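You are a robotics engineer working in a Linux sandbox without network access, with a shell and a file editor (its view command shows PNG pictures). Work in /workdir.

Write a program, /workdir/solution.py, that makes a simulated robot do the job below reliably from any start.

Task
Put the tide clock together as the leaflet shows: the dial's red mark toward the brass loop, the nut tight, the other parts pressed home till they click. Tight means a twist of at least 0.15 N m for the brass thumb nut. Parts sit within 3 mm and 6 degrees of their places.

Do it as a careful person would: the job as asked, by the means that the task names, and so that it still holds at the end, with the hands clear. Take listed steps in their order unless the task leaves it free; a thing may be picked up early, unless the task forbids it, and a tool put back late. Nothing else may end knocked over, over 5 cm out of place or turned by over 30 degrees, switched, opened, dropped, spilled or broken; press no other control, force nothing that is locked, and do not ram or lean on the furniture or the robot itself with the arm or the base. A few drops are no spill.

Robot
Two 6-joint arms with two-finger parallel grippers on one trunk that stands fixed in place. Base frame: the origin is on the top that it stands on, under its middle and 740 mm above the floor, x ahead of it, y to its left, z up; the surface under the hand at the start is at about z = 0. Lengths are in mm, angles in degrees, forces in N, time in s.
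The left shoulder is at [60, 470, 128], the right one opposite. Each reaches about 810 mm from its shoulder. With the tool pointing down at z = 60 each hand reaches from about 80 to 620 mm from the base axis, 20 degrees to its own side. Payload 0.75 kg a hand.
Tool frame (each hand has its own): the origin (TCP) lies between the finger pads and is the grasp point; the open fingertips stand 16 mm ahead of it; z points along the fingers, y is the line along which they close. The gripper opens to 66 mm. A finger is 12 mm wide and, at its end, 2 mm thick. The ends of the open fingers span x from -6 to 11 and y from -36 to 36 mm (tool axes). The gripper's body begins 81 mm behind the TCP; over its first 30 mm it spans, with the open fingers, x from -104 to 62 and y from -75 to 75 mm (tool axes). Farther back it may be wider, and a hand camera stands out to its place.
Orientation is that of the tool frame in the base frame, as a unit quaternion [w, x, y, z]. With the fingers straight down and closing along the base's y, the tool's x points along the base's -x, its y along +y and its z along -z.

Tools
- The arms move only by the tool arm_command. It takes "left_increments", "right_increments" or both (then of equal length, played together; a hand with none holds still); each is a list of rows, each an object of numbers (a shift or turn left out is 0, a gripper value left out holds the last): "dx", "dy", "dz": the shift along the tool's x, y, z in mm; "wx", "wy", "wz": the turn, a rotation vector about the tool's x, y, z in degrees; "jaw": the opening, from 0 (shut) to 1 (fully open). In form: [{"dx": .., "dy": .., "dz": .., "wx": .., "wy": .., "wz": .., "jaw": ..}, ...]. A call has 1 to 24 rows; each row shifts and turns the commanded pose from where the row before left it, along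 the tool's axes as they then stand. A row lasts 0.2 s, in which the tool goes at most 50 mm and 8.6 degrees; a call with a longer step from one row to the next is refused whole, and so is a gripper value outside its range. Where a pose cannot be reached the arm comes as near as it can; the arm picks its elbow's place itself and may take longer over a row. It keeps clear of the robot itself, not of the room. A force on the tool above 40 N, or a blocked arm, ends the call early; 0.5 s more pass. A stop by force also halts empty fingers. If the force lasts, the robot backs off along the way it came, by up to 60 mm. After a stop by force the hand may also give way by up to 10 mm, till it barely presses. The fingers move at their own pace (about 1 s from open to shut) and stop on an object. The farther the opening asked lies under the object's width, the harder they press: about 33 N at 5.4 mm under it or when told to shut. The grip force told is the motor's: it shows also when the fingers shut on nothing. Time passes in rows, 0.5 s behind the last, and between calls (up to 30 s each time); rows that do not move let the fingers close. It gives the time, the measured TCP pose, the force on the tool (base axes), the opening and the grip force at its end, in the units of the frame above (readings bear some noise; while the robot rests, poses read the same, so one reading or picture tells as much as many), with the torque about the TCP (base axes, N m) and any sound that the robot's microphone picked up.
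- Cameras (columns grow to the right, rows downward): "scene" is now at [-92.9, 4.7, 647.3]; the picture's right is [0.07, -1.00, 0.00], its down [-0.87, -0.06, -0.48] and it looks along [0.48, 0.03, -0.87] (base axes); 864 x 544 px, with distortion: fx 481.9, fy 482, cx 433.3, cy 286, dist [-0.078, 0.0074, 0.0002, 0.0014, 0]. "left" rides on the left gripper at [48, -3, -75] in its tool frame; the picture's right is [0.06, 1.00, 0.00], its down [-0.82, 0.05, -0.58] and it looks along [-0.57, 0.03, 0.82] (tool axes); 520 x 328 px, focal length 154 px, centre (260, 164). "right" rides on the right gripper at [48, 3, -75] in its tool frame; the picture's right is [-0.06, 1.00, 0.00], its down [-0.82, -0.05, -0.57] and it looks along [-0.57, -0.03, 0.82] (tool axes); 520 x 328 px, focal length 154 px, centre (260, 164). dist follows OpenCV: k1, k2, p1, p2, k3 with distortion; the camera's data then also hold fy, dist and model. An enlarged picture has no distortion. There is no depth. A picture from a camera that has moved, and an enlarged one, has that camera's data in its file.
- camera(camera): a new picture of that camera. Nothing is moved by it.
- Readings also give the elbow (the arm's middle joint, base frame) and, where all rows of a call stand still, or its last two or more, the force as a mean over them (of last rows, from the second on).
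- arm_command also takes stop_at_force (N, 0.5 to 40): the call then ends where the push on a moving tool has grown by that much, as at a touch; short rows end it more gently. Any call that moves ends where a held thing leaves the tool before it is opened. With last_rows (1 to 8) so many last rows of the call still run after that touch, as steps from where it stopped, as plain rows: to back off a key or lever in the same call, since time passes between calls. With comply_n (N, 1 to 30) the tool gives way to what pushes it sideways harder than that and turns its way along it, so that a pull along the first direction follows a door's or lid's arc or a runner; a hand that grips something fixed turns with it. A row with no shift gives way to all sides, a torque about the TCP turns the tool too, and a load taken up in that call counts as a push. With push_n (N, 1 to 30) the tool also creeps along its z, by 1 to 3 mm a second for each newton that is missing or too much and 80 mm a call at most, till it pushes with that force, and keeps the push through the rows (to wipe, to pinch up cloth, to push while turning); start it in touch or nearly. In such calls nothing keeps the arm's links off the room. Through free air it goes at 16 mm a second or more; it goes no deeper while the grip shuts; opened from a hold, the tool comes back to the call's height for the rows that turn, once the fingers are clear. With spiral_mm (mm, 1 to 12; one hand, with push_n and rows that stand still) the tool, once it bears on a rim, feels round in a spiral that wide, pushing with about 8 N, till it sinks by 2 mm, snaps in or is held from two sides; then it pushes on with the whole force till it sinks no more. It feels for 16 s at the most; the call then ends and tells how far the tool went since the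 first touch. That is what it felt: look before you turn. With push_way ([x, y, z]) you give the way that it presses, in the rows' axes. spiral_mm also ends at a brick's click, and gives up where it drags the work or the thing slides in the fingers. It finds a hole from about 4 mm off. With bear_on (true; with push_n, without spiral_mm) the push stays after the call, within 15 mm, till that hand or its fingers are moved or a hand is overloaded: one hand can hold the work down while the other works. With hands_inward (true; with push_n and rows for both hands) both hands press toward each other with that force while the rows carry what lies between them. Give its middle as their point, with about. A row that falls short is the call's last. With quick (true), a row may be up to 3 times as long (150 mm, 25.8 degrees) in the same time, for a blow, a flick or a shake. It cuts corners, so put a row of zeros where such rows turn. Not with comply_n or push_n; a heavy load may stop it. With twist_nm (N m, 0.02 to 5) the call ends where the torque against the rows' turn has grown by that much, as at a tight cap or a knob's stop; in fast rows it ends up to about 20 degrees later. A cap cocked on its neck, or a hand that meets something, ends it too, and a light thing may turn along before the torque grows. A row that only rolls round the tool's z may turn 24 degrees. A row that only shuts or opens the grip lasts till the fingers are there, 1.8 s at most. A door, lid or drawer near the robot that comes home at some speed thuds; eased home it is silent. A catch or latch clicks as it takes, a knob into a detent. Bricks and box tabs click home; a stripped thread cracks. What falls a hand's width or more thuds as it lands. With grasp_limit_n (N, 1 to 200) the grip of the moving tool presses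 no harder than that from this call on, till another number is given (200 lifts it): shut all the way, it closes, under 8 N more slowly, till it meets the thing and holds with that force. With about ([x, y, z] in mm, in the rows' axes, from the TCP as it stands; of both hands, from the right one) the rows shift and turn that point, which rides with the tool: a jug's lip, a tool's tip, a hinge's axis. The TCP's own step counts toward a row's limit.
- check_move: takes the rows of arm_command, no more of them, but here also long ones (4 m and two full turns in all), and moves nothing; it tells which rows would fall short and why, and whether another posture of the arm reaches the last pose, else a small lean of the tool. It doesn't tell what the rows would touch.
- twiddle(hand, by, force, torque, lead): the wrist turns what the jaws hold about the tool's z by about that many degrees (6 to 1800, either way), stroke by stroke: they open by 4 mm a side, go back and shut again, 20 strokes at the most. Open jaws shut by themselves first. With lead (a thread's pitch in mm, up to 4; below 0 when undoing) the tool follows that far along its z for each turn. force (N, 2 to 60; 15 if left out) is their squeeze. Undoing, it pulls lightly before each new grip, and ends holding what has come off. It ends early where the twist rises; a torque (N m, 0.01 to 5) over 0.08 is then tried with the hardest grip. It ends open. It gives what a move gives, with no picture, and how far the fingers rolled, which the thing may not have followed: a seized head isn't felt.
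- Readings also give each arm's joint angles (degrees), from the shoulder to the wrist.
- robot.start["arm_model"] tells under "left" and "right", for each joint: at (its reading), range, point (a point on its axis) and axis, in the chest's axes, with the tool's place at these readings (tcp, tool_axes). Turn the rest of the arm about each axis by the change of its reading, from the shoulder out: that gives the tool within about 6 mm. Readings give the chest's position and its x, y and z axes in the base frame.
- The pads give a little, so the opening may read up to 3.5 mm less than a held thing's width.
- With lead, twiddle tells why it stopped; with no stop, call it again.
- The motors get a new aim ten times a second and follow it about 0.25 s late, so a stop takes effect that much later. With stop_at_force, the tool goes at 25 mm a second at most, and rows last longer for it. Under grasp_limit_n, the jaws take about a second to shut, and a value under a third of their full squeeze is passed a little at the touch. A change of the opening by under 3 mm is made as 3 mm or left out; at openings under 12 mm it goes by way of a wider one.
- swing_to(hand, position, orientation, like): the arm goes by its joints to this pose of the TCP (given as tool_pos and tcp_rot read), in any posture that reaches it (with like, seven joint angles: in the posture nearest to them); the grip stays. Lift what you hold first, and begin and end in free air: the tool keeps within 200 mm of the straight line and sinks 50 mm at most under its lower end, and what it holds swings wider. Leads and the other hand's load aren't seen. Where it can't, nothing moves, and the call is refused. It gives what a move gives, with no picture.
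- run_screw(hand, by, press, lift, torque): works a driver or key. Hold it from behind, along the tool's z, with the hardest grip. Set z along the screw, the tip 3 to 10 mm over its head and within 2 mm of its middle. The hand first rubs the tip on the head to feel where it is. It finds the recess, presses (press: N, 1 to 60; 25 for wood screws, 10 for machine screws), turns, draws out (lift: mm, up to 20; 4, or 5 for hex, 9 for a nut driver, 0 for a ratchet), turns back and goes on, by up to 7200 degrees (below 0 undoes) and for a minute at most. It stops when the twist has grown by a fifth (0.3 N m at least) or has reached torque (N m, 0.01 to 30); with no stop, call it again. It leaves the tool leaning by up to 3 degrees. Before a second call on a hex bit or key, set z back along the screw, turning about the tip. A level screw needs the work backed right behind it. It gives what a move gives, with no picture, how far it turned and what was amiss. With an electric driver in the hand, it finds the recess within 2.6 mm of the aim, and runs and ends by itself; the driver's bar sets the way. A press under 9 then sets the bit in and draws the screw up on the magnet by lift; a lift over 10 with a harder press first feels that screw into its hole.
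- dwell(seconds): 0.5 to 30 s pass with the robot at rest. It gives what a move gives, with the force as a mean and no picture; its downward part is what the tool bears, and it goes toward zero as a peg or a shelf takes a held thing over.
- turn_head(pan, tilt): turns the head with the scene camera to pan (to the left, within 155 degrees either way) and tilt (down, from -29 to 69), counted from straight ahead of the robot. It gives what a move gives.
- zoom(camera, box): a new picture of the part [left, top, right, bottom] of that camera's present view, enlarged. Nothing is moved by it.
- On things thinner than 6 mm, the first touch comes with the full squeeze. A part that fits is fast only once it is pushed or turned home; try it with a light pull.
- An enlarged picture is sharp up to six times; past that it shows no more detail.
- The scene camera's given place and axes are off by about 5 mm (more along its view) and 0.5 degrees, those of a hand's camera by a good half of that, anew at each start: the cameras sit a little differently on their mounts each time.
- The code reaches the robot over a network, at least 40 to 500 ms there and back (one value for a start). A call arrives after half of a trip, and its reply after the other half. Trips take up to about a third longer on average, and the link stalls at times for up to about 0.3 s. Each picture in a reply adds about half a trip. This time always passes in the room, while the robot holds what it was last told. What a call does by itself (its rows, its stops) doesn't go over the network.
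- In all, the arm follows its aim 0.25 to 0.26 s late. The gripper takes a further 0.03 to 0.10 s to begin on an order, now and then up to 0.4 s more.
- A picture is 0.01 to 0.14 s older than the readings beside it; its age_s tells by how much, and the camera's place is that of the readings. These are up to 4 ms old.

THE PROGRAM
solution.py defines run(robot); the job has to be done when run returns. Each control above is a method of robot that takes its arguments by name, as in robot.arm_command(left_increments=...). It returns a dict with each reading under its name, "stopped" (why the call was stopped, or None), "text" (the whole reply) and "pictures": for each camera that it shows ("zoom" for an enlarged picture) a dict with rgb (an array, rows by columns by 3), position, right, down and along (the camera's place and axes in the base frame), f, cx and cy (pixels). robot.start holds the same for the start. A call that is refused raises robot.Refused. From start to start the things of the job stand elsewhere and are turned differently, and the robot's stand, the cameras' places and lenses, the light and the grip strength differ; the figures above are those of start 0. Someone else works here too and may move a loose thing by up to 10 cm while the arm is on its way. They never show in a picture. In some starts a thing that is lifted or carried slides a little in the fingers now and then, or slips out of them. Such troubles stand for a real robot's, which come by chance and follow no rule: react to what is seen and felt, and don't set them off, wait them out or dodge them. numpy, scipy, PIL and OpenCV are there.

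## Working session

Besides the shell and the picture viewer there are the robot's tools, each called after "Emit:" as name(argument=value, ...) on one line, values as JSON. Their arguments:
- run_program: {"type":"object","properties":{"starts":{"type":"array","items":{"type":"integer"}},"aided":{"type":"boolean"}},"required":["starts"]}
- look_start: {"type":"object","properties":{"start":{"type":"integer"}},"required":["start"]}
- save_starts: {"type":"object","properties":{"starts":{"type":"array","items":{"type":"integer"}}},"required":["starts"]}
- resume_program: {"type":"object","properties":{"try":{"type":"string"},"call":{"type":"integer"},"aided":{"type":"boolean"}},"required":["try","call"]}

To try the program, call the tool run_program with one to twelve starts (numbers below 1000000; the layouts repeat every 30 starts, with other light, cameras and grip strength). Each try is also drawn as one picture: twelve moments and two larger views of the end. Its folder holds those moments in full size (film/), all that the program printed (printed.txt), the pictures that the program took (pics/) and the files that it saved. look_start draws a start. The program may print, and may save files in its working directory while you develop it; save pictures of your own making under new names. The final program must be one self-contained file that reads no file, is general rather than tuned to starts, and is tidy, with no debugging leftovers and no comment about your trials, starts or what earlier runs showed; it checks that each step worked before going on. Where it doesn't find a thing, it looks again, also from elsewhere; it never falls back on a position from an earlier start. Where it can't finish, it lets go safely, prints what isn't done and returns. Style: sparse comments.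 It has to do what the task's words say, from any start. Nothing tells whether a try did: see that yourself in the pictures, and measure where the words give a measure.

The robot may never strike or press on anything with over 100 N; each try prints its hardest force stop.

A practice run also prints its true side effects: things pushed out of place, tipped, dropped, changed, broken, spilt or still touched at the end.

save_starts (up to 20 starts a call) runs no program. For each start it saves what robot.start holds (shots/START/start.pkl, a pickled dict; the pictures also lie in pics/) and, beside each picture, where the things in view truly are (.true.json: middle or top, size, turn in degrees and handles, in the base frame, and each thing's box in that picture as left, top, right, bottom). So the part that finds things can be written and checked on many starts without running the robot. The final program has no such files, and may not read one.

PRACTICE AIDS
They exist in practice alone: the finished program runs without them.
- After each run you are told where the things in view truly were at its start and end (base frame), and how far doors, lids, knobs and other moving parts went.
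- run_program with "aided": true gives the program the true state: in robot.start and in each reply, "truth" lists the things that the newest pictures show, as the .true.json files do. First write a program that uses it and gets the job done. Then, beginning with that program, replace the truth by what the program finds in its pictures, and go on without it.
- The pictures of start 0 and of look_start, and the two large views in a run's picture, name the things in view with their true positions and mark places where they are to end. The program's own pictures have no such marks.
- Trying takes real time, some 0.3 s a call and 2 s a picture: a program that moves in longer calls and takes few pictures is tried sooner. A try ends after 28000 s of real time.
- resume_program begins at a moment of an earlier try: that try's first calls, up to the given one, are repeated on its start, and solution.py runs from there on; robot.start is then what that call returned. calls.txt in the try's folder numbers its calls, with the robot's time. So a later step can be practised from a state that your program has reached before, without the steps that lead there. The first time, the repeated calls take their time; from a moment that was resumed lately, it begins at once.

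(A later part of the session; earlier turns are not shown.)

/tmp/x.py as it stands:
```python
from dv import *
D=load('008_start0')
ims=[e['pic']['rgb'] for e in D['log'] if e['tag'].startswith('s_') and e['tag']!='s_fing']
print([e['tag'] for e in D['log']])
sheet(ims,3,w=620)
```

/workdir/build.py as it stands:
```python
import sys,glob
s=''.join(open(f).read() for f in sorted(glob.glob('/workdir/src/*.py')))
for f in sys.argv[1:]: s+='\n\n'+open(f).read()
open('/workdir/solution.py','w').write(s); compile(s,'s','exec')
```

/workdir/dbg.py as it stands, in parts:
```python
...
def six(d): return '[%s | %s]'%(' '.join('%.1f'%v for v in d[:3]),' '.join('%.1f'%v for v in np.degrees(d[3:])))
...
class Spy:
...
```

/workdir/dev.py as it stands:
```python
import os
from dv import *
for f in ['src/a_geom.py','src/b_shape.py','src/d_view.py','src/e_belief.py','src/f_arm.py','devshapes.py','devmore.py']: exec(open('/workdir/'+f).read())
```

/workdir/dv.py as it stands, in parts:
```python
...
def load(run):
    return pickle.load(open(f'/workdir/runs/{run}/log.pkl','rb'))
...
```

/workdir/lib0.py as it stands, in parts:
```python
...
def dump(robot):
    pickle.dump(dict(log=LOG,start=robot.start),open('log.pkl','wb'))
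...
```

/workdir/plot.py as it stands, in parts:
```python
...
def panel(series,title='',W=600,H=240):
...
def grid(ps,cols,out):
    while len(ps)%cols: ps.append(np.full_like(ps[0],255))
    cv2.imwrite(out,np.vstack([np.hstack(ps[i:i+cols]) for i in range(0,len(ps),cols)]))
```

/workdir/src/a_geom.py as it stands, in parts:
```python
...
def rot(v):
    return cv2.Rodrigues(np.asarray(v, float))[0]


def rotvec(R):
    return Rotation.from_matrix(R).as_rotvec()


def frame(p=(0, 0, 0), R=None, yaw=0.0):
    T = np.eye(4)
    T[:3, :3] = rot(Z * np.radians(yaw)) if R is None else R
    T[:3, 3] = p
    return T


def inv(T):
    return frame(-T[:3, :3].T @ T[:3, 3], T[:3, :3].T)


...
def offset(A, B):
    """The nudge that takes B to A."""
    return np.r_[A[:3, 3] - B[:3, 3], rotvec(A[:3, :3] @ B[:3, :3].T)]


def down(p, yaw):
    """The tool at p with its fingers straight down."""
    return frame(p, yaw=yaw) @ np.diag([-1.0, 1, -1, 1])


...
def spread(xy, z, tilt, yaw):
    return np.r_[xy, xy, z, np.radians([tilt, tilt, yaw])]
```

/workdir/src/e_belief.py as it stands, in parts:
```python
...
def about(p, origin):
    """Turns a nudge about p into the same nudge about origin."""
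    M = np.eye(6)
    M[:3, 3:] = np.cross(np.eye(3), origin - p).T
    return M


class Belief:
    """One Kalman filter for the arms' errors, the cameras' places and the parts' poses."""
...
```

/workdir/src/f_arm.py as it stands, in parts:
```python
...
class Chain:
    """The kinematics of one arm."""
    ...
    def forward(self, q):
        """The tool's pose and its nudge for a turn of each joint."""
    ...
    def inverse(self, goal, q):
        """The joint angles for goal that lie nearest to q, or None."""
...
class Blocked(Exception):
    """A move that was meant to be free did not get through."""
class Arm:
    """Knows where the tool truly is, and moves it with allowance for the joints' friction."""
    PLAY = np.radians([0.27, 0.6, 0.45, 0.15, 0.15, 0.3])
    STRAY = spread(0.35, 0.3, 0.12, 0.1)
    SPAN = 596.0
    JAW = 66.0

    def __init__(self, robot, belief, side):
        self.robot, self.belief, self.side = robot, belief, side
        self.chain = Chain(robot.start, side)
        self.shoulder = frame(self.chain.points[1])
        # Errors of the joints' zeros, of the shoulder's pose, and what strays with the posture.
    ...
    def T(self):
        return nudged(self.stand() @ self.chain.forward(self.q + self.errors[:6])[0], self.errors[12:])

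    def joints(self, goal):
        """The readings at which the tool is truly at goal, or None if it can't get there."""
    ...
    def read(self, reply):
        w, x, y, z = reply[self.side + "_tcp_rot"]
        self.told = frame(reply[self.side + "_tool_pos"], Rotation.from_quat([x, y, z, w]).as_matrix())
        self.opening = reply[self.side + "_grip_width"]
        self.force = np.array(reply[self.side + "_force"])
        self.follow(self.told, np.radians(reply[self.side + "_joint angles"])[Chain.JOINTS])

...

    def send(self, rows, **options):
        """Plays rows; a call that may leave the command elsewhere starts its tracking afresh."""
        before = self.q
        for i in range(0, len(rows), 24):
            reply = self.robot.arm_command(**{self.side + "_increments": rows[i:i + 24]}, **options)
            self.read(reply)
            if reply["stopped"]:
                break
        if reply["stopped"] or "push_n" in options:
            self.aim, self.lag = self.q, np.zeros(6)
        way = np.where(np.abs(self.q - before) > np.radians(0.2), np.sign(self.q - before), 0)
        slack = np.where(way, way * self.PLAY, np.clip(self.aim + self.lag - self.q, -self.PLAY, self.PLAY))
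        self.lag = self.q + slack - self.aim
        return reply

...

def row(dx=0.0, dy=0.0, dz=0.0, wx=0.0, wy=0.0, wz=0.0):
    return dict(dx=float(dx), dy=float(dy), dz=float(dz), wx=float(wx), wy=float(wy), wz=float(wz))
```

View /workdir/start0/pics/000_scene.png

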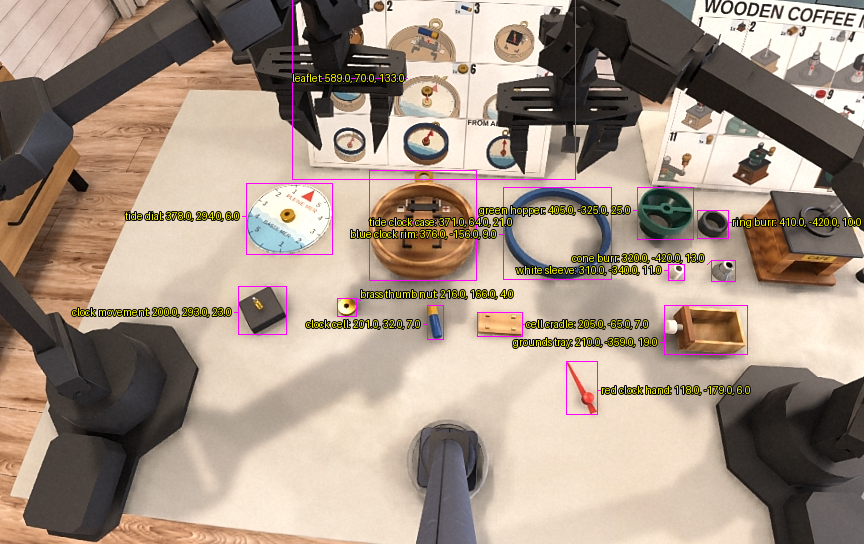

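```bash
cd /workdir; cat t8.py | head -80; ls runs runs/013*; cat runs/013*/printed.txt | cut -c1-220 | head -90; cat e6.py | head -60
```

```text
from dev import *
exec(open('t6.py').read().split("O=pickle")[1].split('\n',1)[1].split('for run,(obs')[0])
for run in ['009_start0','009_start1','009_start2']:
    D=load(run); st=D['start']
    for side in ('left','right'):
        ch=Chain(st,side); rows=[]; prev=None
        for e in D['log']:
            if e.get('side')!=side or 'cmd' not in e: continue
            q=ch.inverse(read_pose(e['read'],side),np.radians(np.array(e['read'][side+'_joint angles'])[Chain.JOINTS]))
            qc=ch.inverse(frame(*e['cmd']),q)
            if qc is None: prev=None; continue
            # direction at the end of the straight path
            if prev is not None and prev[2]==e['tag']:
                T0,T1=prev[0],frame(*e['cmd']); d=offset(T1,T0); qb=ch.inverse(nudged(T1,-.15*d),qc)
                if qb is not None: rows.append((np.degrees(q-qc),np.degrees(qc-qb),np.degrees(qc-prev[1]),torques(ch,q)))
            prev=(frame(*e['cmd']),qc,e['tag'])
        E,Dn,Dt,Tq=map(np.array,zip(*rows))
        print(run,side)
        for i in range(6):
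            m=(abs(Dt[:,i])>2)&(np.sign(Dn[:,i])==np.sign(Dt[:,i]))&(abs(Dn[:,i])>.3); s=np.sign(Dn[m,i]); t=Tq[m,i]
            A=np.c_[np.ones(m.sum()),-s]
            if i in(1,2): A=np.c_[A,t-np.mean(Tq[:,i]),-s*(t-np.mean(Tq[:,i]))]
            x=np.linalg.lstsq(A,E[m,i],rcond=None)[0]
            print('  j',i,m.sum(),x,'rms %.2f'%np.std(E[m,i]-A@x),'tau %.1f..%.1f'%(t.min(),t.max()) if i in(1,2) else '')
runs:
002_start1
003_start0
004_start0
005_start0
006_start0
006_start1
007_start0
008_start0
009_start0
009_start1
009_start2
010_start0
011_start0
012_start0
013_start0
014_start0

runs/013_start0:
L001.jpg
L002.jpg
L003.jpg
L004.jpg
L005.jpg
L006.jpg
L007.jpg
L008.jpg
L009.jpg
L010.jpg
L011.jpg
L012.jpg
L013.jpg
L014.jpg
L015.jpg
L016.jpg
L017.jpg
L018.jpg
L019.jpg
L020.jpg
L021.jpg
L022.jpg
L023.jpg
L024.jpg
L025.jpg
L026.jpg
L027.jpg
L028.jpg
calls.txt
film
film.png
pics
printed.txt
solution.py
fingers True [ 45.42  -3.36 -72.8 ]
fingers True [ 49.88   4.55 -76.41]
  look 1 scene case sup 0.96 n 398 chi 4 [4.7 -8.4 -6.3 | -0.6 -0.4 0.1] 
  look 2 scene dial sup 1.00 n 226 chi 0 [1.0 0.3 -0.1 | -0.0 -0.0 0.1] 
  look 3 scene rim sup 0.98 n 180 chi 0 [-0.4 -0.4 0.1 | -0.0 -0.0 -0.0] 
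  look 4 left case sup 0.94 n 370 chi 2 [5.7 3.7 -0.2 | 1.7 -1.8 0.9] 
  look 5 left case sup 0.95 n 359 chi 1 [-0.6 -0.6 0.2 | -0.2 0.2 0.1] 
  look 6 left case sup 0.91 n 320 chi 0 [-0.0 0.1 0.0 | 0.1 -0.1 -0.0] 
[-0.46 -0.04  0.05  2.21 -0.4  -1.76]
  look 7 left cell sup 0.93 n 82 chi 1 [-0.5 -0.3 0.1 | -0.0 0.1 -0.4] 
  look 8 left cell sup 0.94 n 82 chi 2 [-0.2 -0.1 -0.0 | -0.0 -0.0 0.1] 
at grip True [-0.2 0.6 -0.4 | -0.1 0.7 0.3] [0.4 2.5 9.8]
grip 12.6 33.1 [-3.5 -1.3 -1.2 | -0.4 0.7 -0.1]
  look 9 left cell sup 0.97 n 62 chi 3 [-0.5 -0.1 0.3 | -0.3 0.9 0.2] 
in hand [-3.4 0.1 -1.5 | -0.2 0.2 -0.2]
  TRUE clock cell [198.0, 32.0, 28.0] yaw 15.0 tilt 1 [21.0, 35.0]
  look 10 left case sup 0.92 n 207 chi 1 [0.1 -0.2 -0.0 | -0.1 -0.1 -0.1] 
  look 11 left cell sup 0.37 n 63 chi 14 [-0.0 0.2 -0.4 | 0.0 -0.2 -0.1] BAD
  look 12 left case sup 0.90 n 146 chi 39 [0.1 -0.6 1.8 | 0.0 0.1 0.0] 
  look 13 left cell sup 0.45 n 64 chi 10 [0.0 0.2 -0.2 | 0.1 -0.3 -0.1] BAD
False
hover miss [0.5 0.8 14.9 | -0.1 -0.0 0.0] F [ 1.  -0.3 -0.9] w 12.6
h11 miss [1.1 0.0 15.5 | -0.4 -0.3 0.0] F [ 1.7 -2.1 -0.2] w 12.6
h8 miss [1.8 -0.9 15.4 | -0.6 -0.5 0.0] F [ 0.6 -1.6  0.5] w 12.6
h5 miss [2.9 -1.9 15.6 | -1.1 -0.7 -0.1] F [ 0.8 -1.8  0.7] w 12.6
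h2 miss [4.3 -2.3 15.0 | -1.1 -1.0 0.1] F [ 0.  -0.7  1.1] w 12.6
h-1 miss [4.2 -2.1 13.3 | -1.3 -1.0 -0.1] F [ 0.8 -1.6  1.5] w 12.6
h-4 miss [5.1 -2.1 13.1 | -1.4 -1.1 0.1] F [-2.7  1.1  4.4] w 12.6
h-7 miss [5.7 -2.4 11.7 | -1.5 -1.1 0.1] F [-2.2  2.2  4.5] w 12.6
h-10 miss [6.4 -2.9 10.7 | -1.7 -1.2 0.0] F [-1.5  0.4  8.3] w 12.6
h-13 miss [6.4 -2.9 10.7 | -1.7 -1.2 0.0] F [-3.2  2.3 12.5] w 12.6
  look 14 left cell sup 0.66 n 62 chi 12 [-0.0 0.0 -0.7 | -0.3 -0.4 -0.2] 
  TRUE clock cell [413.0, 63.0, 30.0] yaw -87.0 tilt 4 [21.0, 38.0]
push miss [11.8 -5.5 7.9 | -2.7 -2.5 -0.1] F [-5.9  4.3 19.6] w 12.6
after miss [12.0 -5.6 7.8 | -2.9 -2.5 -0.1] F [-5.3  4.5 19.5] w 12.6
  look 15 left cell sup 0.78 n 63 chi 3 [0.0 0.0 0.3 | 0.2 0.0 0.1] 
  TRUE clock cell [418.0, 60.0, 29.0] yaw -86.0 tilt 6 [21.0, 37.0]
open miss [11.1 -7.0 8.2 | -2.8 -2.5 -0.2] F [ 0.9 -1.4  1. ] w 18.6
  look 16 left case sup 0.30 n 277 chi 2 [0.4 -0.2 0.0 | -0.0 -0.1 -0.0] BAD
  look 17 left cell sup 0.35 n 81 chi 11 [-0.3 2.7 -1.4 | -1.4 0.0 2.8] BAD
  TRUE clock cell [416.0, 62.0, 26.0] yaw -72.0 tilt 20 [11.0, 40.0]
seat [7.7 10.7 8.2 | 2.3 -3.0 -0.2]
  look 18 left movement sup 0.02 n 106 chi 20 [-7.3 13.2 -1.1 | 0.0 -0.0 0.5] BAD
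  look 19 left movement sup 0.06 n 100 chi 23 [-0.5 16.3 -0.4 | 0.0 -0.0 0.5] BAD
at grip True [-0.4 -0.4 -2.2 | -0.2 0.0 -0.4] [1.2 0.  1.8]
grip 0.0 24.1 [-1.4 -0.2 -2.1 | -0.2 0.3 -0.7]
  look 20 left movement sup 0.09 n 90 chi 4 [0.0 0.7 -0.7 | -1.7 2.2 0.8] BAD
in hand [-0.7 0.0 -2.2 | -0.4 0.0 -0.7]
  TRUE clock movement [136.0, 244.0, 23.0] yaw 37.0 tilt 0 [0.0, 47.0]
  look 21 left case sup 0.47 n 204 chi 30 [2.2 -0.4 0.8 | 0.0 -0.2 -0.1] BAD
  look 22 left movement sup 0.11 n 90 chi 22 [1.0 -3.8 1.9 | -0.7 3.2 -0.4] BAD
  look 23 left case sup 0.31 n 159 chi 4 [0.4 -0.6 0.2 | -0.0 -0.1 -0.1] BAD
  look 24 left movement sup 0.15 n 89 chi 7 [-1.2 -1.6 0.5 | -0.0 -3.2 0.0] BAD
False
hover miss [-1.3 1.7 10.0 | 0.7 0.2 -0.1] F [-2.1  2.3 -0.1] w 0.0
h7 miss [-0.3 0.3 9.9 | 0.4 -0.1 -0.1] F [-0.7  1.3  1. ] w 0.0
h4 miss [0.2 -0.1 6.7 | 0.4 -0.1 -0.1] F [-0.7  0.8  0.9] w 0.0
h1 miss [0.9 -1.1 4.2 | 0.2 -0.2 -0.2] F [0.5 1.6 1.7] w 0.0
h-2 miss [1.4 -2.2 1.6 | 0.1 -0.3 -0.2] F [ 0.2 -0.5  1.2] w 0.0
h-5 miss [1.3 -2.2 -0.8 | -0.1 -0.3 -0.1] F [ 1.1 -0.6  1.1] w 0.0
h-8 miss [1.6 -2.4 -3.6 | -0.1 -0.3 -0.1] F [ 0.5 -0.6  1. ] w 0.0
h-11 miss [1.4 -2.1 -4.2 | 0.0 -0.4 -0.1] F [ 0.6 -0.5  9.8] w 0.0
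  look 25 left movement sup 0.07 n 80 chi 27 [-2.8 3.8 -0.9 | 0.6 -2.7 -0.0] BAD
  TRUE clock movement [136.0, 244.0, 23.0] yaw 37.0 tilt 0 [0.0, 47.0]
  >> 107 arm_command the left tool went since the first touch: [0.0, 0.0, 0.1]
push miss [1.6 -2.3 -4.1 | -0.6 -0.9 -0.5] F [ 1.4 -3.3 11.7] w 0.0
after miss [1.5 -2.3 -4.1 | -0.6 -0.9 -0.7] F [ 2.6 -2.6 10. ] w 0.0
  look 26 left movement sup 0.09 n 81 chi 5 [-1.1 0.6 -0.6 | -0.9 -3.0 -0.5] BAD
  TRUE clock movement [136.0, 244.0, 23.0] yaw 37.0 tilt 0 [0.0, 47.0]
open miss [3.4 -2.1 -3.6 | -0.9 -0.9 -0.3] F [ 0.6 -0.5  0.7] w 66.0
  look 27 left case sup 0.94 n 245 chi 37 [2.6 -0.4 -0.4 | -0.0 -0.2 -0.1] 
  look 28 left movement sup 0.22 n 94 chi 28 [-3.1 3.6 -2.1 | 0.7 -0.4 0.2] BAD
  TRUE clock movement [136.0, 244.0, 23.0] yaw 37.0 tilt 0 [0.0, 47.0]
seat [2.3 3.3 -3.6 | -0.1 -1.5 89.7]
def run(robot):
    import pickle
    B=Belief(); L=Arm(robot,B,'left'); R=Arm(robot,B,'right')
    R.go(down((200,-300,280),0))
    L.go(down((356,63,140),-20)); L.go(down((356,63,110),-20)); log=[]
    def step(tag,d,n=1,still=0):
        A=L.chain.forward(L.aim)[0]; L.aim=L.aim+np.radians(d); T=inv(A)@L.chain.forward(L.aim)[0]
        r=L.send([row(*T[:3,3]/n,*np.degrees(rotvec(T[:3,:3]))/n)]*n+[row()]*still)
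        log.append((tag,np.degrees(L.aim),np.degrees(L.q),{k:v for k,v in r.items() if k.startswith('left') or k=='time_s'}))
    for n in (1,5,20):
      for j,s in ((1,.25),(4,.15),(2,.25),(0,.12)):
        for k in [1]*9+[-1]*13+[1]*4: step((n,j),np.eye(6)[j]*s*k,n)
    pickle.dump(log,open('log.pkl','wb'))
```

```bash
cd /workdir; cat x.py | head -60; cat dev.py plot.py; ls runs/014_start0 runs/012_start0 runs/011_start0 runs/010_start0; cat e5.py | head -40
```

```text
from dev import *
L=pickle.load(open('runs/014_start0/log.pkl','rb'))[:104]
L2=pickle.load(open('runs/012_start0/log.pkl','rb'))[0]; L3=pickle.load(open('runs/011_start0/log.pkl','rb'))
rng=np.random.default_rng(0)
# likelihood of next reading under: k samples of aim+c+noise through a dead band b, then noise kept or dropped
for j in range(6):
    data=[]
    for S,raw in ((L,1),(L2,1),(L3,0)):
        A=np.array([l[1] for l in S]); Q=np.array([np.array(l[3]['left_joint angles'])[Chain.JOINTS] if raw else l[2] for l in S])
        mv=np.abs(np.diff(A,axis=0)).max(1)>.05; data.append((A[1:,j][mv],Q[:-1,j][mv],Q[1:,j][mv]))
    res=[]
    for mode,k in (('keep',1),('keep',3),('drop',3)):
      N=rng.normal(size=(k,200,1)); best=(1e9,)
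      for b in (.1,.2,.3,.4,.5,.6,.75,.9,1.1):
        for sg in (.03,.06,.1,.15,.2,.3,.4):
            tot=0;cs=[]
            for a,q0,q1 in data:
                ll=[]
                C=np.median(q1-a)+np.array([-.2,-.1,0,.1,.2])
                for c in C:
                    q=np.tile(q0,(200,1))
                    for n in N: q=np.clip(q,a+c+n*sg-b,a+c+n*sg+b)
                    if mode=='drop': q=np.clip(q,a+c-b,a+c+b)
                    ll.append(-np.log(np.exp(-.5*((q-q1)/.06)**2).mean(0)+1e-3).sum())
                tot+=min(ll)
            best=min(best,(round(tot,1),b,sg))
      res.append((mode,k,best))
    print(j,res)
import os
from dv import *
for f in ['src/a_geom.py','src/b_shape.py','src/d_view.py','src/e_belief.py','src/f_arm.py','devshapes.py','devmore.py']: exec(open('/workdir/'+f).read())
import numpy as np, cv2
COL=[(200,0,0),(0,140,0),(0,0,220),(0,140,200),(160,0,160),(90,90,90)]
def panel(series,title='',W=600,H=240):
    im=np.full((H,W,3),255,np.uint8)
    xs=np.concatenate([np.asarray(s[0],float) for s in series]); ys=np.concatenate([np.asarray(s[1],float) for s in series])
    x0,x1,y0,y1=xs.min(),xs.max(),ys.min(),ys.max(); x1+=1e-9;y1+=1e-9
    f=lambda x,y:(int(45+(x-x0)/(x1-x0)*(W-55)),int(H-20-(y-y0)/(y1-y0)*(H-35)))
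    for v in np.linspace(y0,y1,5):
        cv2.line(im,f(x0,v),f(x1,v),(230,230,230)); cv2.putText(im,'%.2f'%v,(0,f(x0,v)[1]+4),0,0.38,(0,0,0))
    for v in np.linspace(x0,x1,6): cv2.putText(im,'%.1f'%v,(f(v,y0)[0]-20,H-4),0,0.38,(0,0,0))
    if y0<0<y1: cv2.line(im,f(x0,0),f(x1,0),(150,150,150))
    for k,s in enumerate(series):
        P=[f(x,y) for x,y in zip(s[0],s[1])]
        for a,b in zip(P,P[1:]): cv2.line(im,a,b,COL[k%6],1,cv2.LINE_AA)
        for a in P: cv2.circle(im,a,2,COL[k%6],-1)
    cv2.putText(im,title,(50,12),0,0.45,(0,0,0)); return im
def grid(ps,cols,out):
    while len(ps)%cols: ps.append(np.full_like(ps[0],255))
    cv2.imwrite(out,np.vstack([np.hstack(ps[i:i+cols]) for i in range(0,len(ps),cols)]))
runs/010_start0:
calls.txt
film
film.png
pics
printed.txt
solution.py

runs/011_start0:
calls.txt
film
film.png
log.pkl
pics
printed.txt
solution.py

runs/012_start0:
calls.txt
film
film.png
log.pkl
pics
printed.txt
solution.py

runs/014_start0:
calls.txt
film
film.png
log.pkl
pics
printed.txt
solution.py
def run(robot):
    T=truth(robot.start); rng=np.random.default_rng(1)
    L=Arm(robot,'left'); Rr=Arm(robot,'right')
    for A in (L,Rr): A.show=lambda *a:None
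    Rr.go([200,-300,280],down(0)); L.go([260,360,280],down(0))
    full=keep('scene',robot.camera(camera='scene'))
    a=np.radians(T['tide clock case']['yaw']+90)
    C=np.array(T['tide clock case']['centre'])-15*np.array([np.cos(a),np.sin(a),0])
    Dl=np.array(T['tide dial']['centre']); Rm=np.array(T['blue clock rim']['centre'])
    for tag,P,s in [('case',C,190),('dial',Dl,150),('rim',Rm,190),('movement',T['clock movement']['centre'],90),('nut',T['brass thumb nut']['centre'],60),('cell',T['clock cell']['centre'],60),('hand',T['red clock hand']['centre'],90)]:
        zoom(robot,'scene',full,P,s,tag,None)
    def shot(A,P,s,tag):
        p,R=A.read(); M=MOUNT[A.side]; Rc=R@M[1]
        cam=dict(position=p+R@M[0],right=Rc[:,0],down=Rc[:,1],along=Rc[:,2],f=153.5,cx=260,cy=164,rgb=np.zeros((328,520)))
        (u,v),z=proj(cam,P); h=min(153.5*s/z,328); w=h*520/328
        u=np.clip(u,w/2,520-w/2); v=np.clip(v,h/2,328-h/2)
        keep(tag,robot.zoom(camera=A.side,box=[float(x) for x in (u-w/2,v-h/2,u+w/2,v+h/2)]),A); LOG[-1]['cmd']=(A.p.copy(),A.R.copy())
    def tour(A,P,s,tag,yaws,z0,z1,spread=40):
        sh=np.array([60,470 if A.side=='left' else -470])
        for i,yaw in enumerate(yaws):
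            R=Ro.from_rotvec(np.r_[rng.normal(0,.12,2),0]*(i%3==2)).as_matrix()@down(yaw)
            p=np.r_[P[:2]+rng.uniform(-spread,spread,2),rng.uniform(z0,z1)]+R[:,0]*15
            d=np.linalg.norm(p[:2]-sh)
            if d>530: p[:2]=sh+(p[:2]-sh)*530/d
            if i==0: A.go([A.p[0],A.p[1],200],A.R); A.go([p[0],p[1],200],R)
            A.go(p,R,still=2); shot(A,P,s,tag)
    for A in (L,Rr): keep('fingers',robot.zoom(camera=A.side,box=[173,90,347,200]),A)
    tour(L,C,230,'case',[0,50,100,60,10,-40,-90,-140,-180,-140,-100,-50,0,0],100,180)
    tour(L,Dl,200,'dial',[0,60,120,70,20,-40,-100,-150,-90,-30],70,150)
    L.go([Dl[0]-15,Dl[1],70],down(0),still=2); shot(L,Dl,200,'dial')
    for d in ([6,0,0,0],[0,6,0,0],[0,0,6,0],[0,0,0,4]):
        for k in (1,-1,-1,1):
            L.go(L.p+k*np.array(d[:3]),Ro.from_euler('z',k*d[3],degrees=True).as_matrix()@L.R,still=2); shot(L,Dl,200,'dial')
    tour(L,np.array(T['clock movement']['centre']),110,'movement',[0,70,-20,-90],80,120,20)
    tour(L,np.array(T['brass thumb nut']['centre']),80,'nut',[-70,0,70],60,90,15)
    L.go([L.p[0],L.p[1],200],L.R); L.go([260,360,280],down(0))
    tour(Rr,Rm,230,'rim',[0,-50,-100,-60,0,50,100,150,100,40,0],80,170)
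    tour(Rr,np.array(T['red clock hand']['centre']),120,'hand',[0,-60,0,60],60,100,15)
    tour(Rr,C,230,'case',[0,-60,0,60,120],100,170)
    dump(robot)
```

```bash
cd /workdir; cat > x2.py <<'E'
from dev import *
from plot import *
L=pickle.load(open('runs/014_start0/log.pkl','rb'))
ps=[]
for n in (1,5):
  for j in (1,2,4,0):
    S=[l for l in L if l[0]==(n,j)]
    A=np.array([l[1] for l in S]);Q=np.array([l[2] for l in S])
    ps.append(panel([(range(len(S)),A[:,j]-A[0,j]),(range(len(S)),Q[:,j]-A[0,j])]+[(range(len(S)),Q[:,k]-A[0,k]) for k in (1,2,3,4) if k!=j],'n%d j%d'%(n,j),480,260))
grid(ps,4,'v/j.png')
print([ (l[3]['time_s']) for l in L[:10]])
E
python3 x2.py; python3 x.py
```

```text
[6.6, 7.5, 8.4, 9.4, 10.3, 11.2, 12.1, 13.0, 14.0, 14.9]
0 [('keep', 1, (np.float64(44.8), 0.3, 0.03)), ('keep', 3, (np.float64(48.2), 0.3, 0.03)), ('drop', 3, (np.float64(47.6), 0.4, 0.1))]
1 [('keep', 1, (np.float64(115.8), 0.9, 0.2)), ('keep', 3, (np.float64(119.8), 1.1, 0.2)), ('drop', 3, (np.float64(118.4), 1.1, 0.3))]
2 [('keep', 1, (np.float64(296.3), 0.5, 0.3)), ('keep', 3, (np.float64(300.6), 0.75, 0.3)), ('drop', 3, (np.float64(305.1), 0.75, 0.4))]
3 [('keep', 1, (np.float64(253.9), 0.3, 0.2)), ('keep', 3, (np.float64(254.6), 0.4, 0.2)), ('drop', 3, (np.float64(252.9), 0.4, 0.2))]
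4 [('keep', 1, (np.float64(547.3), 0.3, 0.3)), ('keep', 3, (np.float64(545.5), 0.5, 0.3)), ('drop', 3, (np.float64(544.4), 0.6, 0.4))]
5 [('keep', 1, (np.float64(136.6), 0.5, 0.2)), ('keep', 3, (np.float64(136.5), 0.75, 0.3)), ('drop', 3, (np.float64(139.1), 0.6, 0.2))]
```

View /workdir/v/j.png

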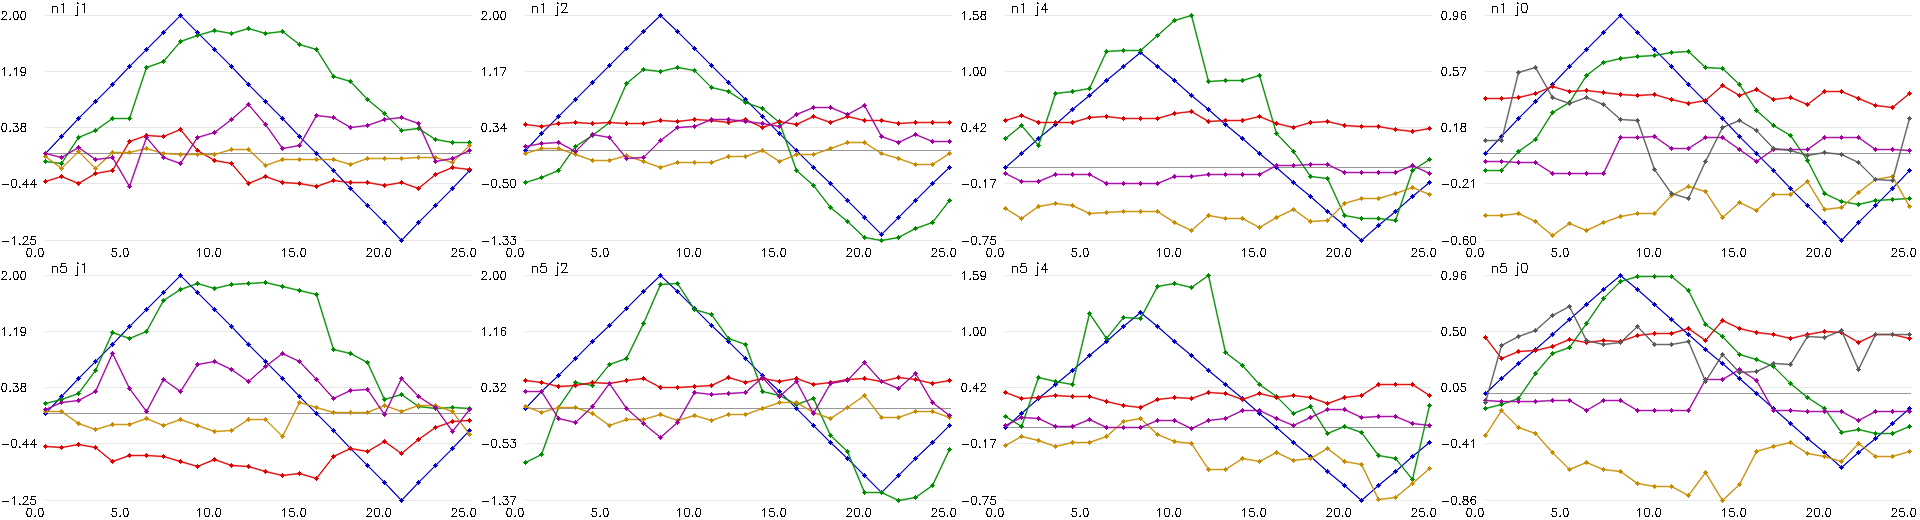

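```bash
cd /workdir; cat > tune.py <<'E'
from dev import *
st=pickle.load(open('shots/0/start.pkl','rb')); ch=Chain(st,'left')
R=np.radians
def J_at(p):
    q=ch.inverse(down(p,-20),R([50,20,60,0,100,50])); return ch.forward(q)[1]
JS=[J_at(p) for p in ((356,63,35),(330,160,35),(400,20,45))]
print(JS[0]*R(1))
B0=R([.3,.9,.5,.3,.3,.5]); SG=R([.03,.2,.3,.2,.3,.2])
def trial(rng,P,J):
    b=B0*rng.uniform(.7,1.3,6); c=R(rng.normal(0,.15,6)); q=R(rng.normal(0,.3,6)); q+=np.linalg.solve(J,np.r_[0,0,12,0,0,0]); lag=np.zeros(6); nz=rng.normal(size=6)
    PLAY=B0*P['play']; FINE=SG*P['fine']+R(.02)
    scale=spread(P['lat'],P['z'],P['tilt'],P['yaw'])
    def move(wish):
        nonlocal q,lag,nz
        aim=q+wish-lag+PLAY*np.tanh(wish/FINE); q0=q
        for k in range(2):
            nz=.6*nz+.8*rng.normal(size=6); a=aim+c+nz*SG*.9; q=np.clip(q,a-b*1.1,a+b*1.1)
        way=np.sign(wish)*((q-q0)*np.sign(wish)>R(.08))*(np.abs(wish)>FINE*P['sure'])
        seen=np.where(way,q-aim+way*PLAY,np.clip(lag,q-aim-PLAY,q-aim+PLAY))
        lag=lag+P['gain']*(seen-lag)
    n=0;still=0
    while n<60:
        e=J@q; lat=np.hypot(*e[:2]); n+=1
        if e[2]>P['gate']+1.0: z=max(e[2]-3,P['gate'])
        elif lat<P['ok']+.02*still: z=-1.5
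        else: z=P['gate']; still+=1
        miss=np.r_[0,0,z,0,0,0]-e
        A=J/scale[:,None]; pen=np.diag(np.array(P['pen'])/R(1))
        wish=np.linalg.solve(A.T@A+pen**2,A.T@(miss/scale))
        move(wish); e2=J@q
        if e2[2]<0:
            s=e[2]/(e[2]-e2[2]); x=e+(e2-e)*s
            return np.hypot(*x[:2]),n,np.degrees(np.hypot(*x[3:5])),abs(np.degrees(x[5]))
    return 3,n,0,0
def score(P,N=300,show=False):
    rng=np.random.default_rng(1); r=np.array([trial(rng,P,JS[i%3]) for i in range(N)])
    if show: print('lat mean %.2f p90 %.2f calls %.1f tilt %.2f yaw %.2f'%(r[:,0].mean(),np.percentile(r[:,0],90),r[:,1].mean(),r[:,2].mean(),r[:,3].mean()))
    return r[:,0].mean()+.012*r[:,1].mean()+.15*r[:,2].mean()+.2*r[:,3].mean()
P=dict(play=.9,fine=.7,lat=.5,z=1.5,tilt=1.,yaw=.7,sure=1.,gain=.4,gate=2.,ok=.5,pen=[.5,.5,3,2,1,1])
best=score(P,show=True); rng=np.random.default_rng(0)
import time,copy; t=time.time()
while time.time()-t<200:
    Q=copy.deepcopy(P)
    for k in rng.choice(list(P),2):
        if k=='pen': Q[k]=list(np.round(np.array(Q[k])*np.exp(rng.normal(0,.4,6)),2))
        elif k!='lat': Q[k]=round(Q[k]*np.exp(rng.normal(0,.25)),2)
    s=score(Q)
    if s<best: best,P=s,Q
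print(P,best); score(P,1500,True)
E
python3 tune.py
```

```text
[[-7.1  -0.96 -3.12 -2.64 -2.05  0.  ]
 [-5.17  1.31  4.28 -1.93  2.82  0.  ]
 [-0.   -8.78 -4.91  0.    0.   -0.  ]
 [ 0.    0.01  0.01 -0.01  0.01  0.  ]
 [ 0.    0.01  0.01  0.01  0.01 -0.  ]
 [-0.02  0.   -0.    0.01 -0.    0.02]]
lat mean 0.62 p90 1.07 calls 13.9 tilt 0.68 yaw 0.08
{'play': np.float64(0.68), 'fine': np.float64(0.44), 'lat': 0.5, 'z': np.float64(0.95), 'tilt': np.float64(2.75), 'yaw': np.float64(0.49), 'sure': np.float64(0.93), 'gain': np.float64(0.88), 'gate': np.float64(1.62), 'ok': np.float64(0.52), 'pen': [np.float64(1.68), np.float64(0.85), np.float64(4.68), np.float64(0.51), np.float64(1.0), np.float64(2.58)]} 0.6713452965609967
lat mean 0.47 p90 0.84 calls 8.2 tilt 0.89 yaw 0.05
```

```bash
cd /workdir; python3 - <<'E'
s=open('src/f_arm.py').read()
a=s.index('    def send(self'); b=s.index('def row(dx')
new='''    def send(self, rows, wish=np.zeros(6), **options):
        """Plays rows, and learns from the joints' answer where their dead bands lie."""
        before = self.q
        for i in range(0, len(rows), 24):
            reply = self.robot.arm_command(**{self.side + "_increments": rows[i:i + 24]}, **options)
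            self.read(reply)
            if reply["stopped"]:
                break
        if reply["stopped"] or "push_n" in options:
            self.aim, self.lag = self.q, np.zeros(6)
            return reply
        way = np.sign(wish) * ((self.q - before) * np.sign(wish) > np.radians(0.08)) * (np.abs(wish) > self.FINE)
        off = self.q - self.aim
        self.lag += 0.8 * (np.where(way, off + way * self.PLAY, np.clip(self.lag, off - self.PLAY, off + self.PLAY)) - self.lag)
        return reply

    def rows(self, path):
        """Rows along a list of commanded poses, rounded as the robot rounds them."""
        T, rows = self.chain.forward(self.aim)[0], []
        for goal in path:
            step = inv(T) @ goal
            shift, turn = np.round(step[:3, 3], 1), np.round(np.degrees(rotvec(step[:3, :3])), 2)
            rows.append(row(*shift, *turn))
            T = T @ frame(shift, rot(np.radians(turn)))
        return rows, T

    def glide(self, wish, pace=35.0):
        """Turns the joints by wish: first through their dead bands, then straight on."""
        start = self.q - self.lag + self.PLAY * np.tanh(wish / self.FINE)
        A, B = self.chain.forward(start)[0], self.chain.forward(start + wish)[0]
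        turn = np.degrees(np.abs(wish[[1, 2, 4]].sum()) + np.abs(wish[[0, 3, 5]]).sum())
        n = int(np.ceil(max(np.linalg.norm(B[:3, 3] - A[:3, 3]) / pace, turn / 8, 1)))
        rows, end = self.rows([frame((1 - s) * A[:3, 3] + s * B[:3, 3], self.chain.forward(start + s * wish)[0][:3, :3])
                               for s in np.linspace(0, 1, n + 1)])
        self.aim = start + wish + np.linalg.lstsq(self.chain.forward(start + wish)[1], offset(end, B), rcond=None)[0]
        if self.send(rows + [row()], wish)["stopped"]:
            raise Blocked(f"the {self.side} arm was stopped on its way")

    def go(self, goal, pace=35.0):
        q = self.joints(goal)
        if q is None:
            raise Blocked(f"the {self.side} arm can't reach its goal")
        self.glide(q - self.q, pace)

    def jaws(self, opening):
        return self.send([dict(jaw=float(np.clip(opening / self.JAW, 0, 1)))])

    def correction(self, goal, tip, scale):
        """The small turn of the joints that brings tip, which rides on the tool, nearest to goal."""
        here = self.T @ tip
        A = about(self.T[:3, 3], here[:3, 3]) @ self.chain.forward(self.q)[1] / scale[:, None]
        return np.linalg.solve(A.T @ A + np.diag(self.THRIFT ** 2), A.T @ (offset(goal, here) / scale))

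    def step(self, goal, tip=np.eye(4)):
        miss = offset(goal, self.T @ tip)
        if np.linalg.norm(miss[3:]) > np.radians(1.6) or np.linalg.norm(miss[:3]) > 5:
            self.go(goal @ inv(tip), 10.0)
        else:
            self.glide(self.correction(goal, tip, spread(0.5, 1.0, 1.8, 0.5)))

    def settle(self, goal, tip=np.eye(4), within=0.5, height=1.0):
        for n in range(16):
            miss = offset(goal, self.T @ tip)
            if np.hypot(*miss[:2]) < within + 0.02 * n and abs(miss[2]) < height and np.linalg.norm(miss[3:]) < np.radians(1.6):
                return True
            self.step(goal, tip)
        return False


'''
s=s[:a]+new+s[b:]
s=s.replace("    PLAY = np.radians([0.27, 0.6, 0.45, 0.15, 0.15, 0.3])\n","    PLAY = np.radians([0.22, 0.63, 0.37, 0.2, 0.2, 0.35])\n    FINE = np.radians([0.04, 0.11, 0.15, 0.11, 0.15, 0.11])\n    THRIFT = np.array([1.2, 0.8, 3.5, 0.6, 1.0, 1.5]) / np.radians(1)\n")
s=s.replace('''        self.force = np.array(reply[self.side + "_force"])
''','''        self.force, self.torque = np.array(reply[self.side + "_force"]), np.array(reply[self.side + "_ft_torque"])
''')
open('src/f_arm.py','w').write(s)
E
cat > e8.py <<'E'
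def run(robot):
    robot=Spy(robot); B=Belief(); L=Arm(robot,B,'left'); R=Arm(robot,B,'right'); log=[]
    L.jaws(0)
    for p in ((290,150),(280,-20),(250,380)):
        L.go(down((*p,90),-20)); L.go(down((*p,50),-20))
        for z in (40,37,34,31):
            n=robot.n; ok=L.settle(down((*p,z),-20)); print(z,ok,robot.n-n,six(offset(L.T,down((*p,z),-20))),L.force)
        z=31
        while L.force[2]<5 and z>0:
            z-=2; L.step(down((*p,z),-20)); print(z,six(offset(L.T,down((*p,z),-20))),L.force)
        a0=L.aim.copy()
        def to(d):
            rows,end=L.rows([L.chain.forward(a0+np.radians(d))[0]]); L.aim=L.chain.inverse(end,L.aim)
            L.read(robot.arm_command(left_increments=rows+[row()]*3))
            tau=L.chain.forward(L.q)[1].T@np.r_[L.force/1000,L.torque]
            print(d,'e',np.degrees(L.aim-L.q),'tau',tau,'F',L.force,L.told[:3,3]); log.append((p,L.aim,L.q,L.force,L.torque))
        for d in ([0,.5,0,0,0,0],[0,1,0,0,0,0],[0,1.5,0,0,0,0],[0,1.5,.5,0,0,0],[0,1.5,1,0,0,0],[0,1.5,1.5,0,0,0],[0,2,1.5,0,0,0],[0,2,1.5,0,1,0],[0,2,1.5,0,-1,0],[0,2,1.5,0,0,0],[0,2,1.5,1,0,0],[0,2,1.5,-1,0,0],[.6,2,1.5,0,0,0],[-.6,2,1.5,0,0,0],[0,2,1.5,0,0,2],[0,2,1.5,0,0,-2],[0,1,1,0,0,0],[0,0,0,0,0,0]): to(d)
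        L.go(down((*p,90),-20))
    pickle.dump(log,open('log.pkl','wb'))
E
python3 build.py dbg.py e8.py
```

```text
(no output)
```

Emit:
run_program(starts=[0])

```text
start 0: the program ran to its end; ended at 259 s after 184 calls; force stops 1, the hardest at 44 N; side effects: none; picture: runs/015_start0/film.png
truly, at the start (base frame, mm): tide clock case middle [371.0, 64.0, 21.0], turned -87.0 degrees; tide dial middle [378.0, 294.0, 6.0], turned -119.0 degrees; clock cell middle [201.0, 32.0, 7.0], turned 15.0 degrees; clock movement middle [200.0, 293.0, 23.0], turned 37.0 degrees; brass thumb nut middle [216.0, 166.0, 4.0], turned -1.0 degrees; red clock hand middle [118.0, -179.0, 6.0], turned -65.0 degrees; blue clock rim middle [376.0, -156.0, 9.0], turned -80.0 degrees; cell cradle middle [205.0, -65.0, 7.0], turned -90.0 degrees; green hopper middle [405.0, -325.0, 25.0], turned -90.0 degrees; white sleeve middle [310.0, -340.0, 11.0], turned -90.0 degrees; leaflet middle [589.0, 70.0, 133.0], turned -90.0 degrees; grounds tray middle [210.0, -359.0, 19.0], turned -180.0 degrees; cone burr middle [320.0, -420.0, 13.0], turned -90.0 degrees; ring burr middle [410.0, -420.0, 10.0], turned -90.0 degrees
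truly, at the end (base frame, mm): tide clock case middle [371.0, 64.0, 21.0], turned -87.0 degrees; tide dial middle [378.0, 294.0, 6.0], turned -119.0 degrees; clock cell middle [201.0, 32.0, 7.0], turned 15.0 degrees; clock movement middle [200.0, 293.0, 23.0], turned 37.0 degrees; brass thumb nut middle [216.0, 166.0, 4.0], turned -1.0 degrees; red clock hand middle [118.0, -179.0, 6.0], turned -65.0 degrees; blue clock rim middle [376.0, -156.0, 9.0], turned -80.0 degrees; cell cradle middle [205.0, -65.0, 7.0], turned -90.0 degrees; green hopper middle [405.0, -325.0, 25.0], turned -90.0 degrees; white sleeve middle [310.0, -340.0, 11.0], turned -90.0 degrees; leaflet middle [589.0, 70.0, 133.0], turned -90.0 degrees; grounds tray middle [210.0, -359.0, 19.0], turned -180.0 degrees; cone burr middle [320.0, -420.0, 13.0], turned -90.0 degrees; ring burr middle [410.0, -420.0, 10.0], turned -90.0 degrees
 [-0.3 -0.6 -0.3] [249.5 378.6  16. ]
  >> 172 arm_command stops so far: 1, the hardest at 44 N
[0, 2, 1.5, 0, 0, 0] e [-0.38  2.45  2.08 -1.13  0.05  0.51] tau [ 0.15 -1.04 -1.13  0.07 -0.08 -0.03] F [ 0.1 -0.7  4.7] [249.7 378.9  16. ]
  >> 173 arm_command stops so far: 1, the hardest at 44 N
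[0, 2, 1.5, 0, 1, 0] e [-0.3   2.45  2.14 -1.03  0.38  0.75] tau [-0.12 -0.54 -0.86 -0.04 -0.29  0.01] F [1.2 0.  1.6] [248.3 380.2  16.3]
  >> 174 arm_command stops so far: 1, the hardest at 44 N
[0, 2, 1.5, 0, -1, 0] e [-0.37  2.4   2.14 -0.88 -1.6   0.46] tau [ 0.29 -2.36  1.17  0.08  2.53 -0.04] F [-10.6   3.7  18.4] [248.3 380.4  16.1]
  >> 175 arm_command stops so far: 1, the hardest at 44 N
[0, 2, 1.5, 0, 0, 0] e [-0.11  2.36  2.18 -1.23 -0.66  0.97] tau [ 0.1  -2.51 -0.68  0.13  1.2   0.04] F [-5.4  1.8 15.1] [248.3 380.4  16.1]
  >> 176 arm_command stops so far: 1, the hardest at 44 N
[0, 2, 1.5, 1, 0, 0] e [ 0.07  2.35  2.2  -0.59 -0.72  0.93] tau [-0.4  -2.34 -0.63 -0.42  1.23 -0.07] F [-3.8  4.3 14.6] [248.2 380.2  16.1]
  >> 177 arm_command stops so far: 1, the hardest at 44 N
[0, 2, 1.5, -1, 0, 0] e [-0.25  2.37  2.2  -2.07 -0.71  0.82] tau [ 0.89 -1.81 -0.06  0.79  1.14  0.1 ] F [-7.  -1.9 11.6] [248.3 380.3  16.2]
  >> 178 arm_command stops so far: 1, the hardest at 44 N
[0.6, 2, 1.5, 0, 0, 0] e [ 0.14  2.28  2.25 -0.77 -0.74  0.63] tau [-0.19 -2.43  0.38 -0.13  1.84  0.02] F [-7.6  4.5 16.4] [248.4 380.3  16.1]
  >> 179 arm_command stops so far: 1, the hardest at 44 N
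[-0.6, 2, 1.5, 0, 0, 0] e [-0.72  2.37  2.17 -1.24 -0.66  0.85] tau [ 0.49 -2.33  0.11  0.31  1.59 -0.01] F [-7.9  1.2 15.3] [248.3 380.4  16.1]
  >> 180 arm_command stops so far: 1, the hardest at 44 N
[0, 2, 1.5, 0, 0, 2] e [-0.21  2.33  2.22 -1.1  -0.69  0.91] tau [ 0.03 -2.52 -0.74 -0.09  1.32 -0.06] F [-4.9  2.5 15.8] [248.4 380.3  16.1]
  >> 181 arm_command stops so far: 1, the hardest at 44 N
[0, 2, 1.5, 0, 0, -2] e [-0.15  2.35  2.2  -1.2  -0.67  0.55] tau [ 0.07 -2.01 -0.16  0.08  1.3   0.07] F [-5.5  1.9 13.2] [248.4 380.3  16.1]
  >> 182 arm_command stops so far: 1, the hardest at 44 N
[0, 1, 1, 0, 0, 0] e [-0.22  1.35  1.74 -1.09  0.1   1.  ] tau [-0.02  0.23  0.34 -0.02  0.11  0.01] F [-0.3  0.2 -0.7] [251.1 379.1  16.2]
  >> 183 arm_command stops so far: 1, the hardest at 44 N
[0, 0, 0, 0, 0, 0] e [-0.3   1.28  1.45 -0.85  0.31  0.28] tau [ 0.04  0.29  0.57 -0.03  0.21 -0.06] F [-0.8  0.5 -0.8] [258.1 376.   22.4]
  >> 184 arm_command stops so far: 1, the hardest at 44 N
```

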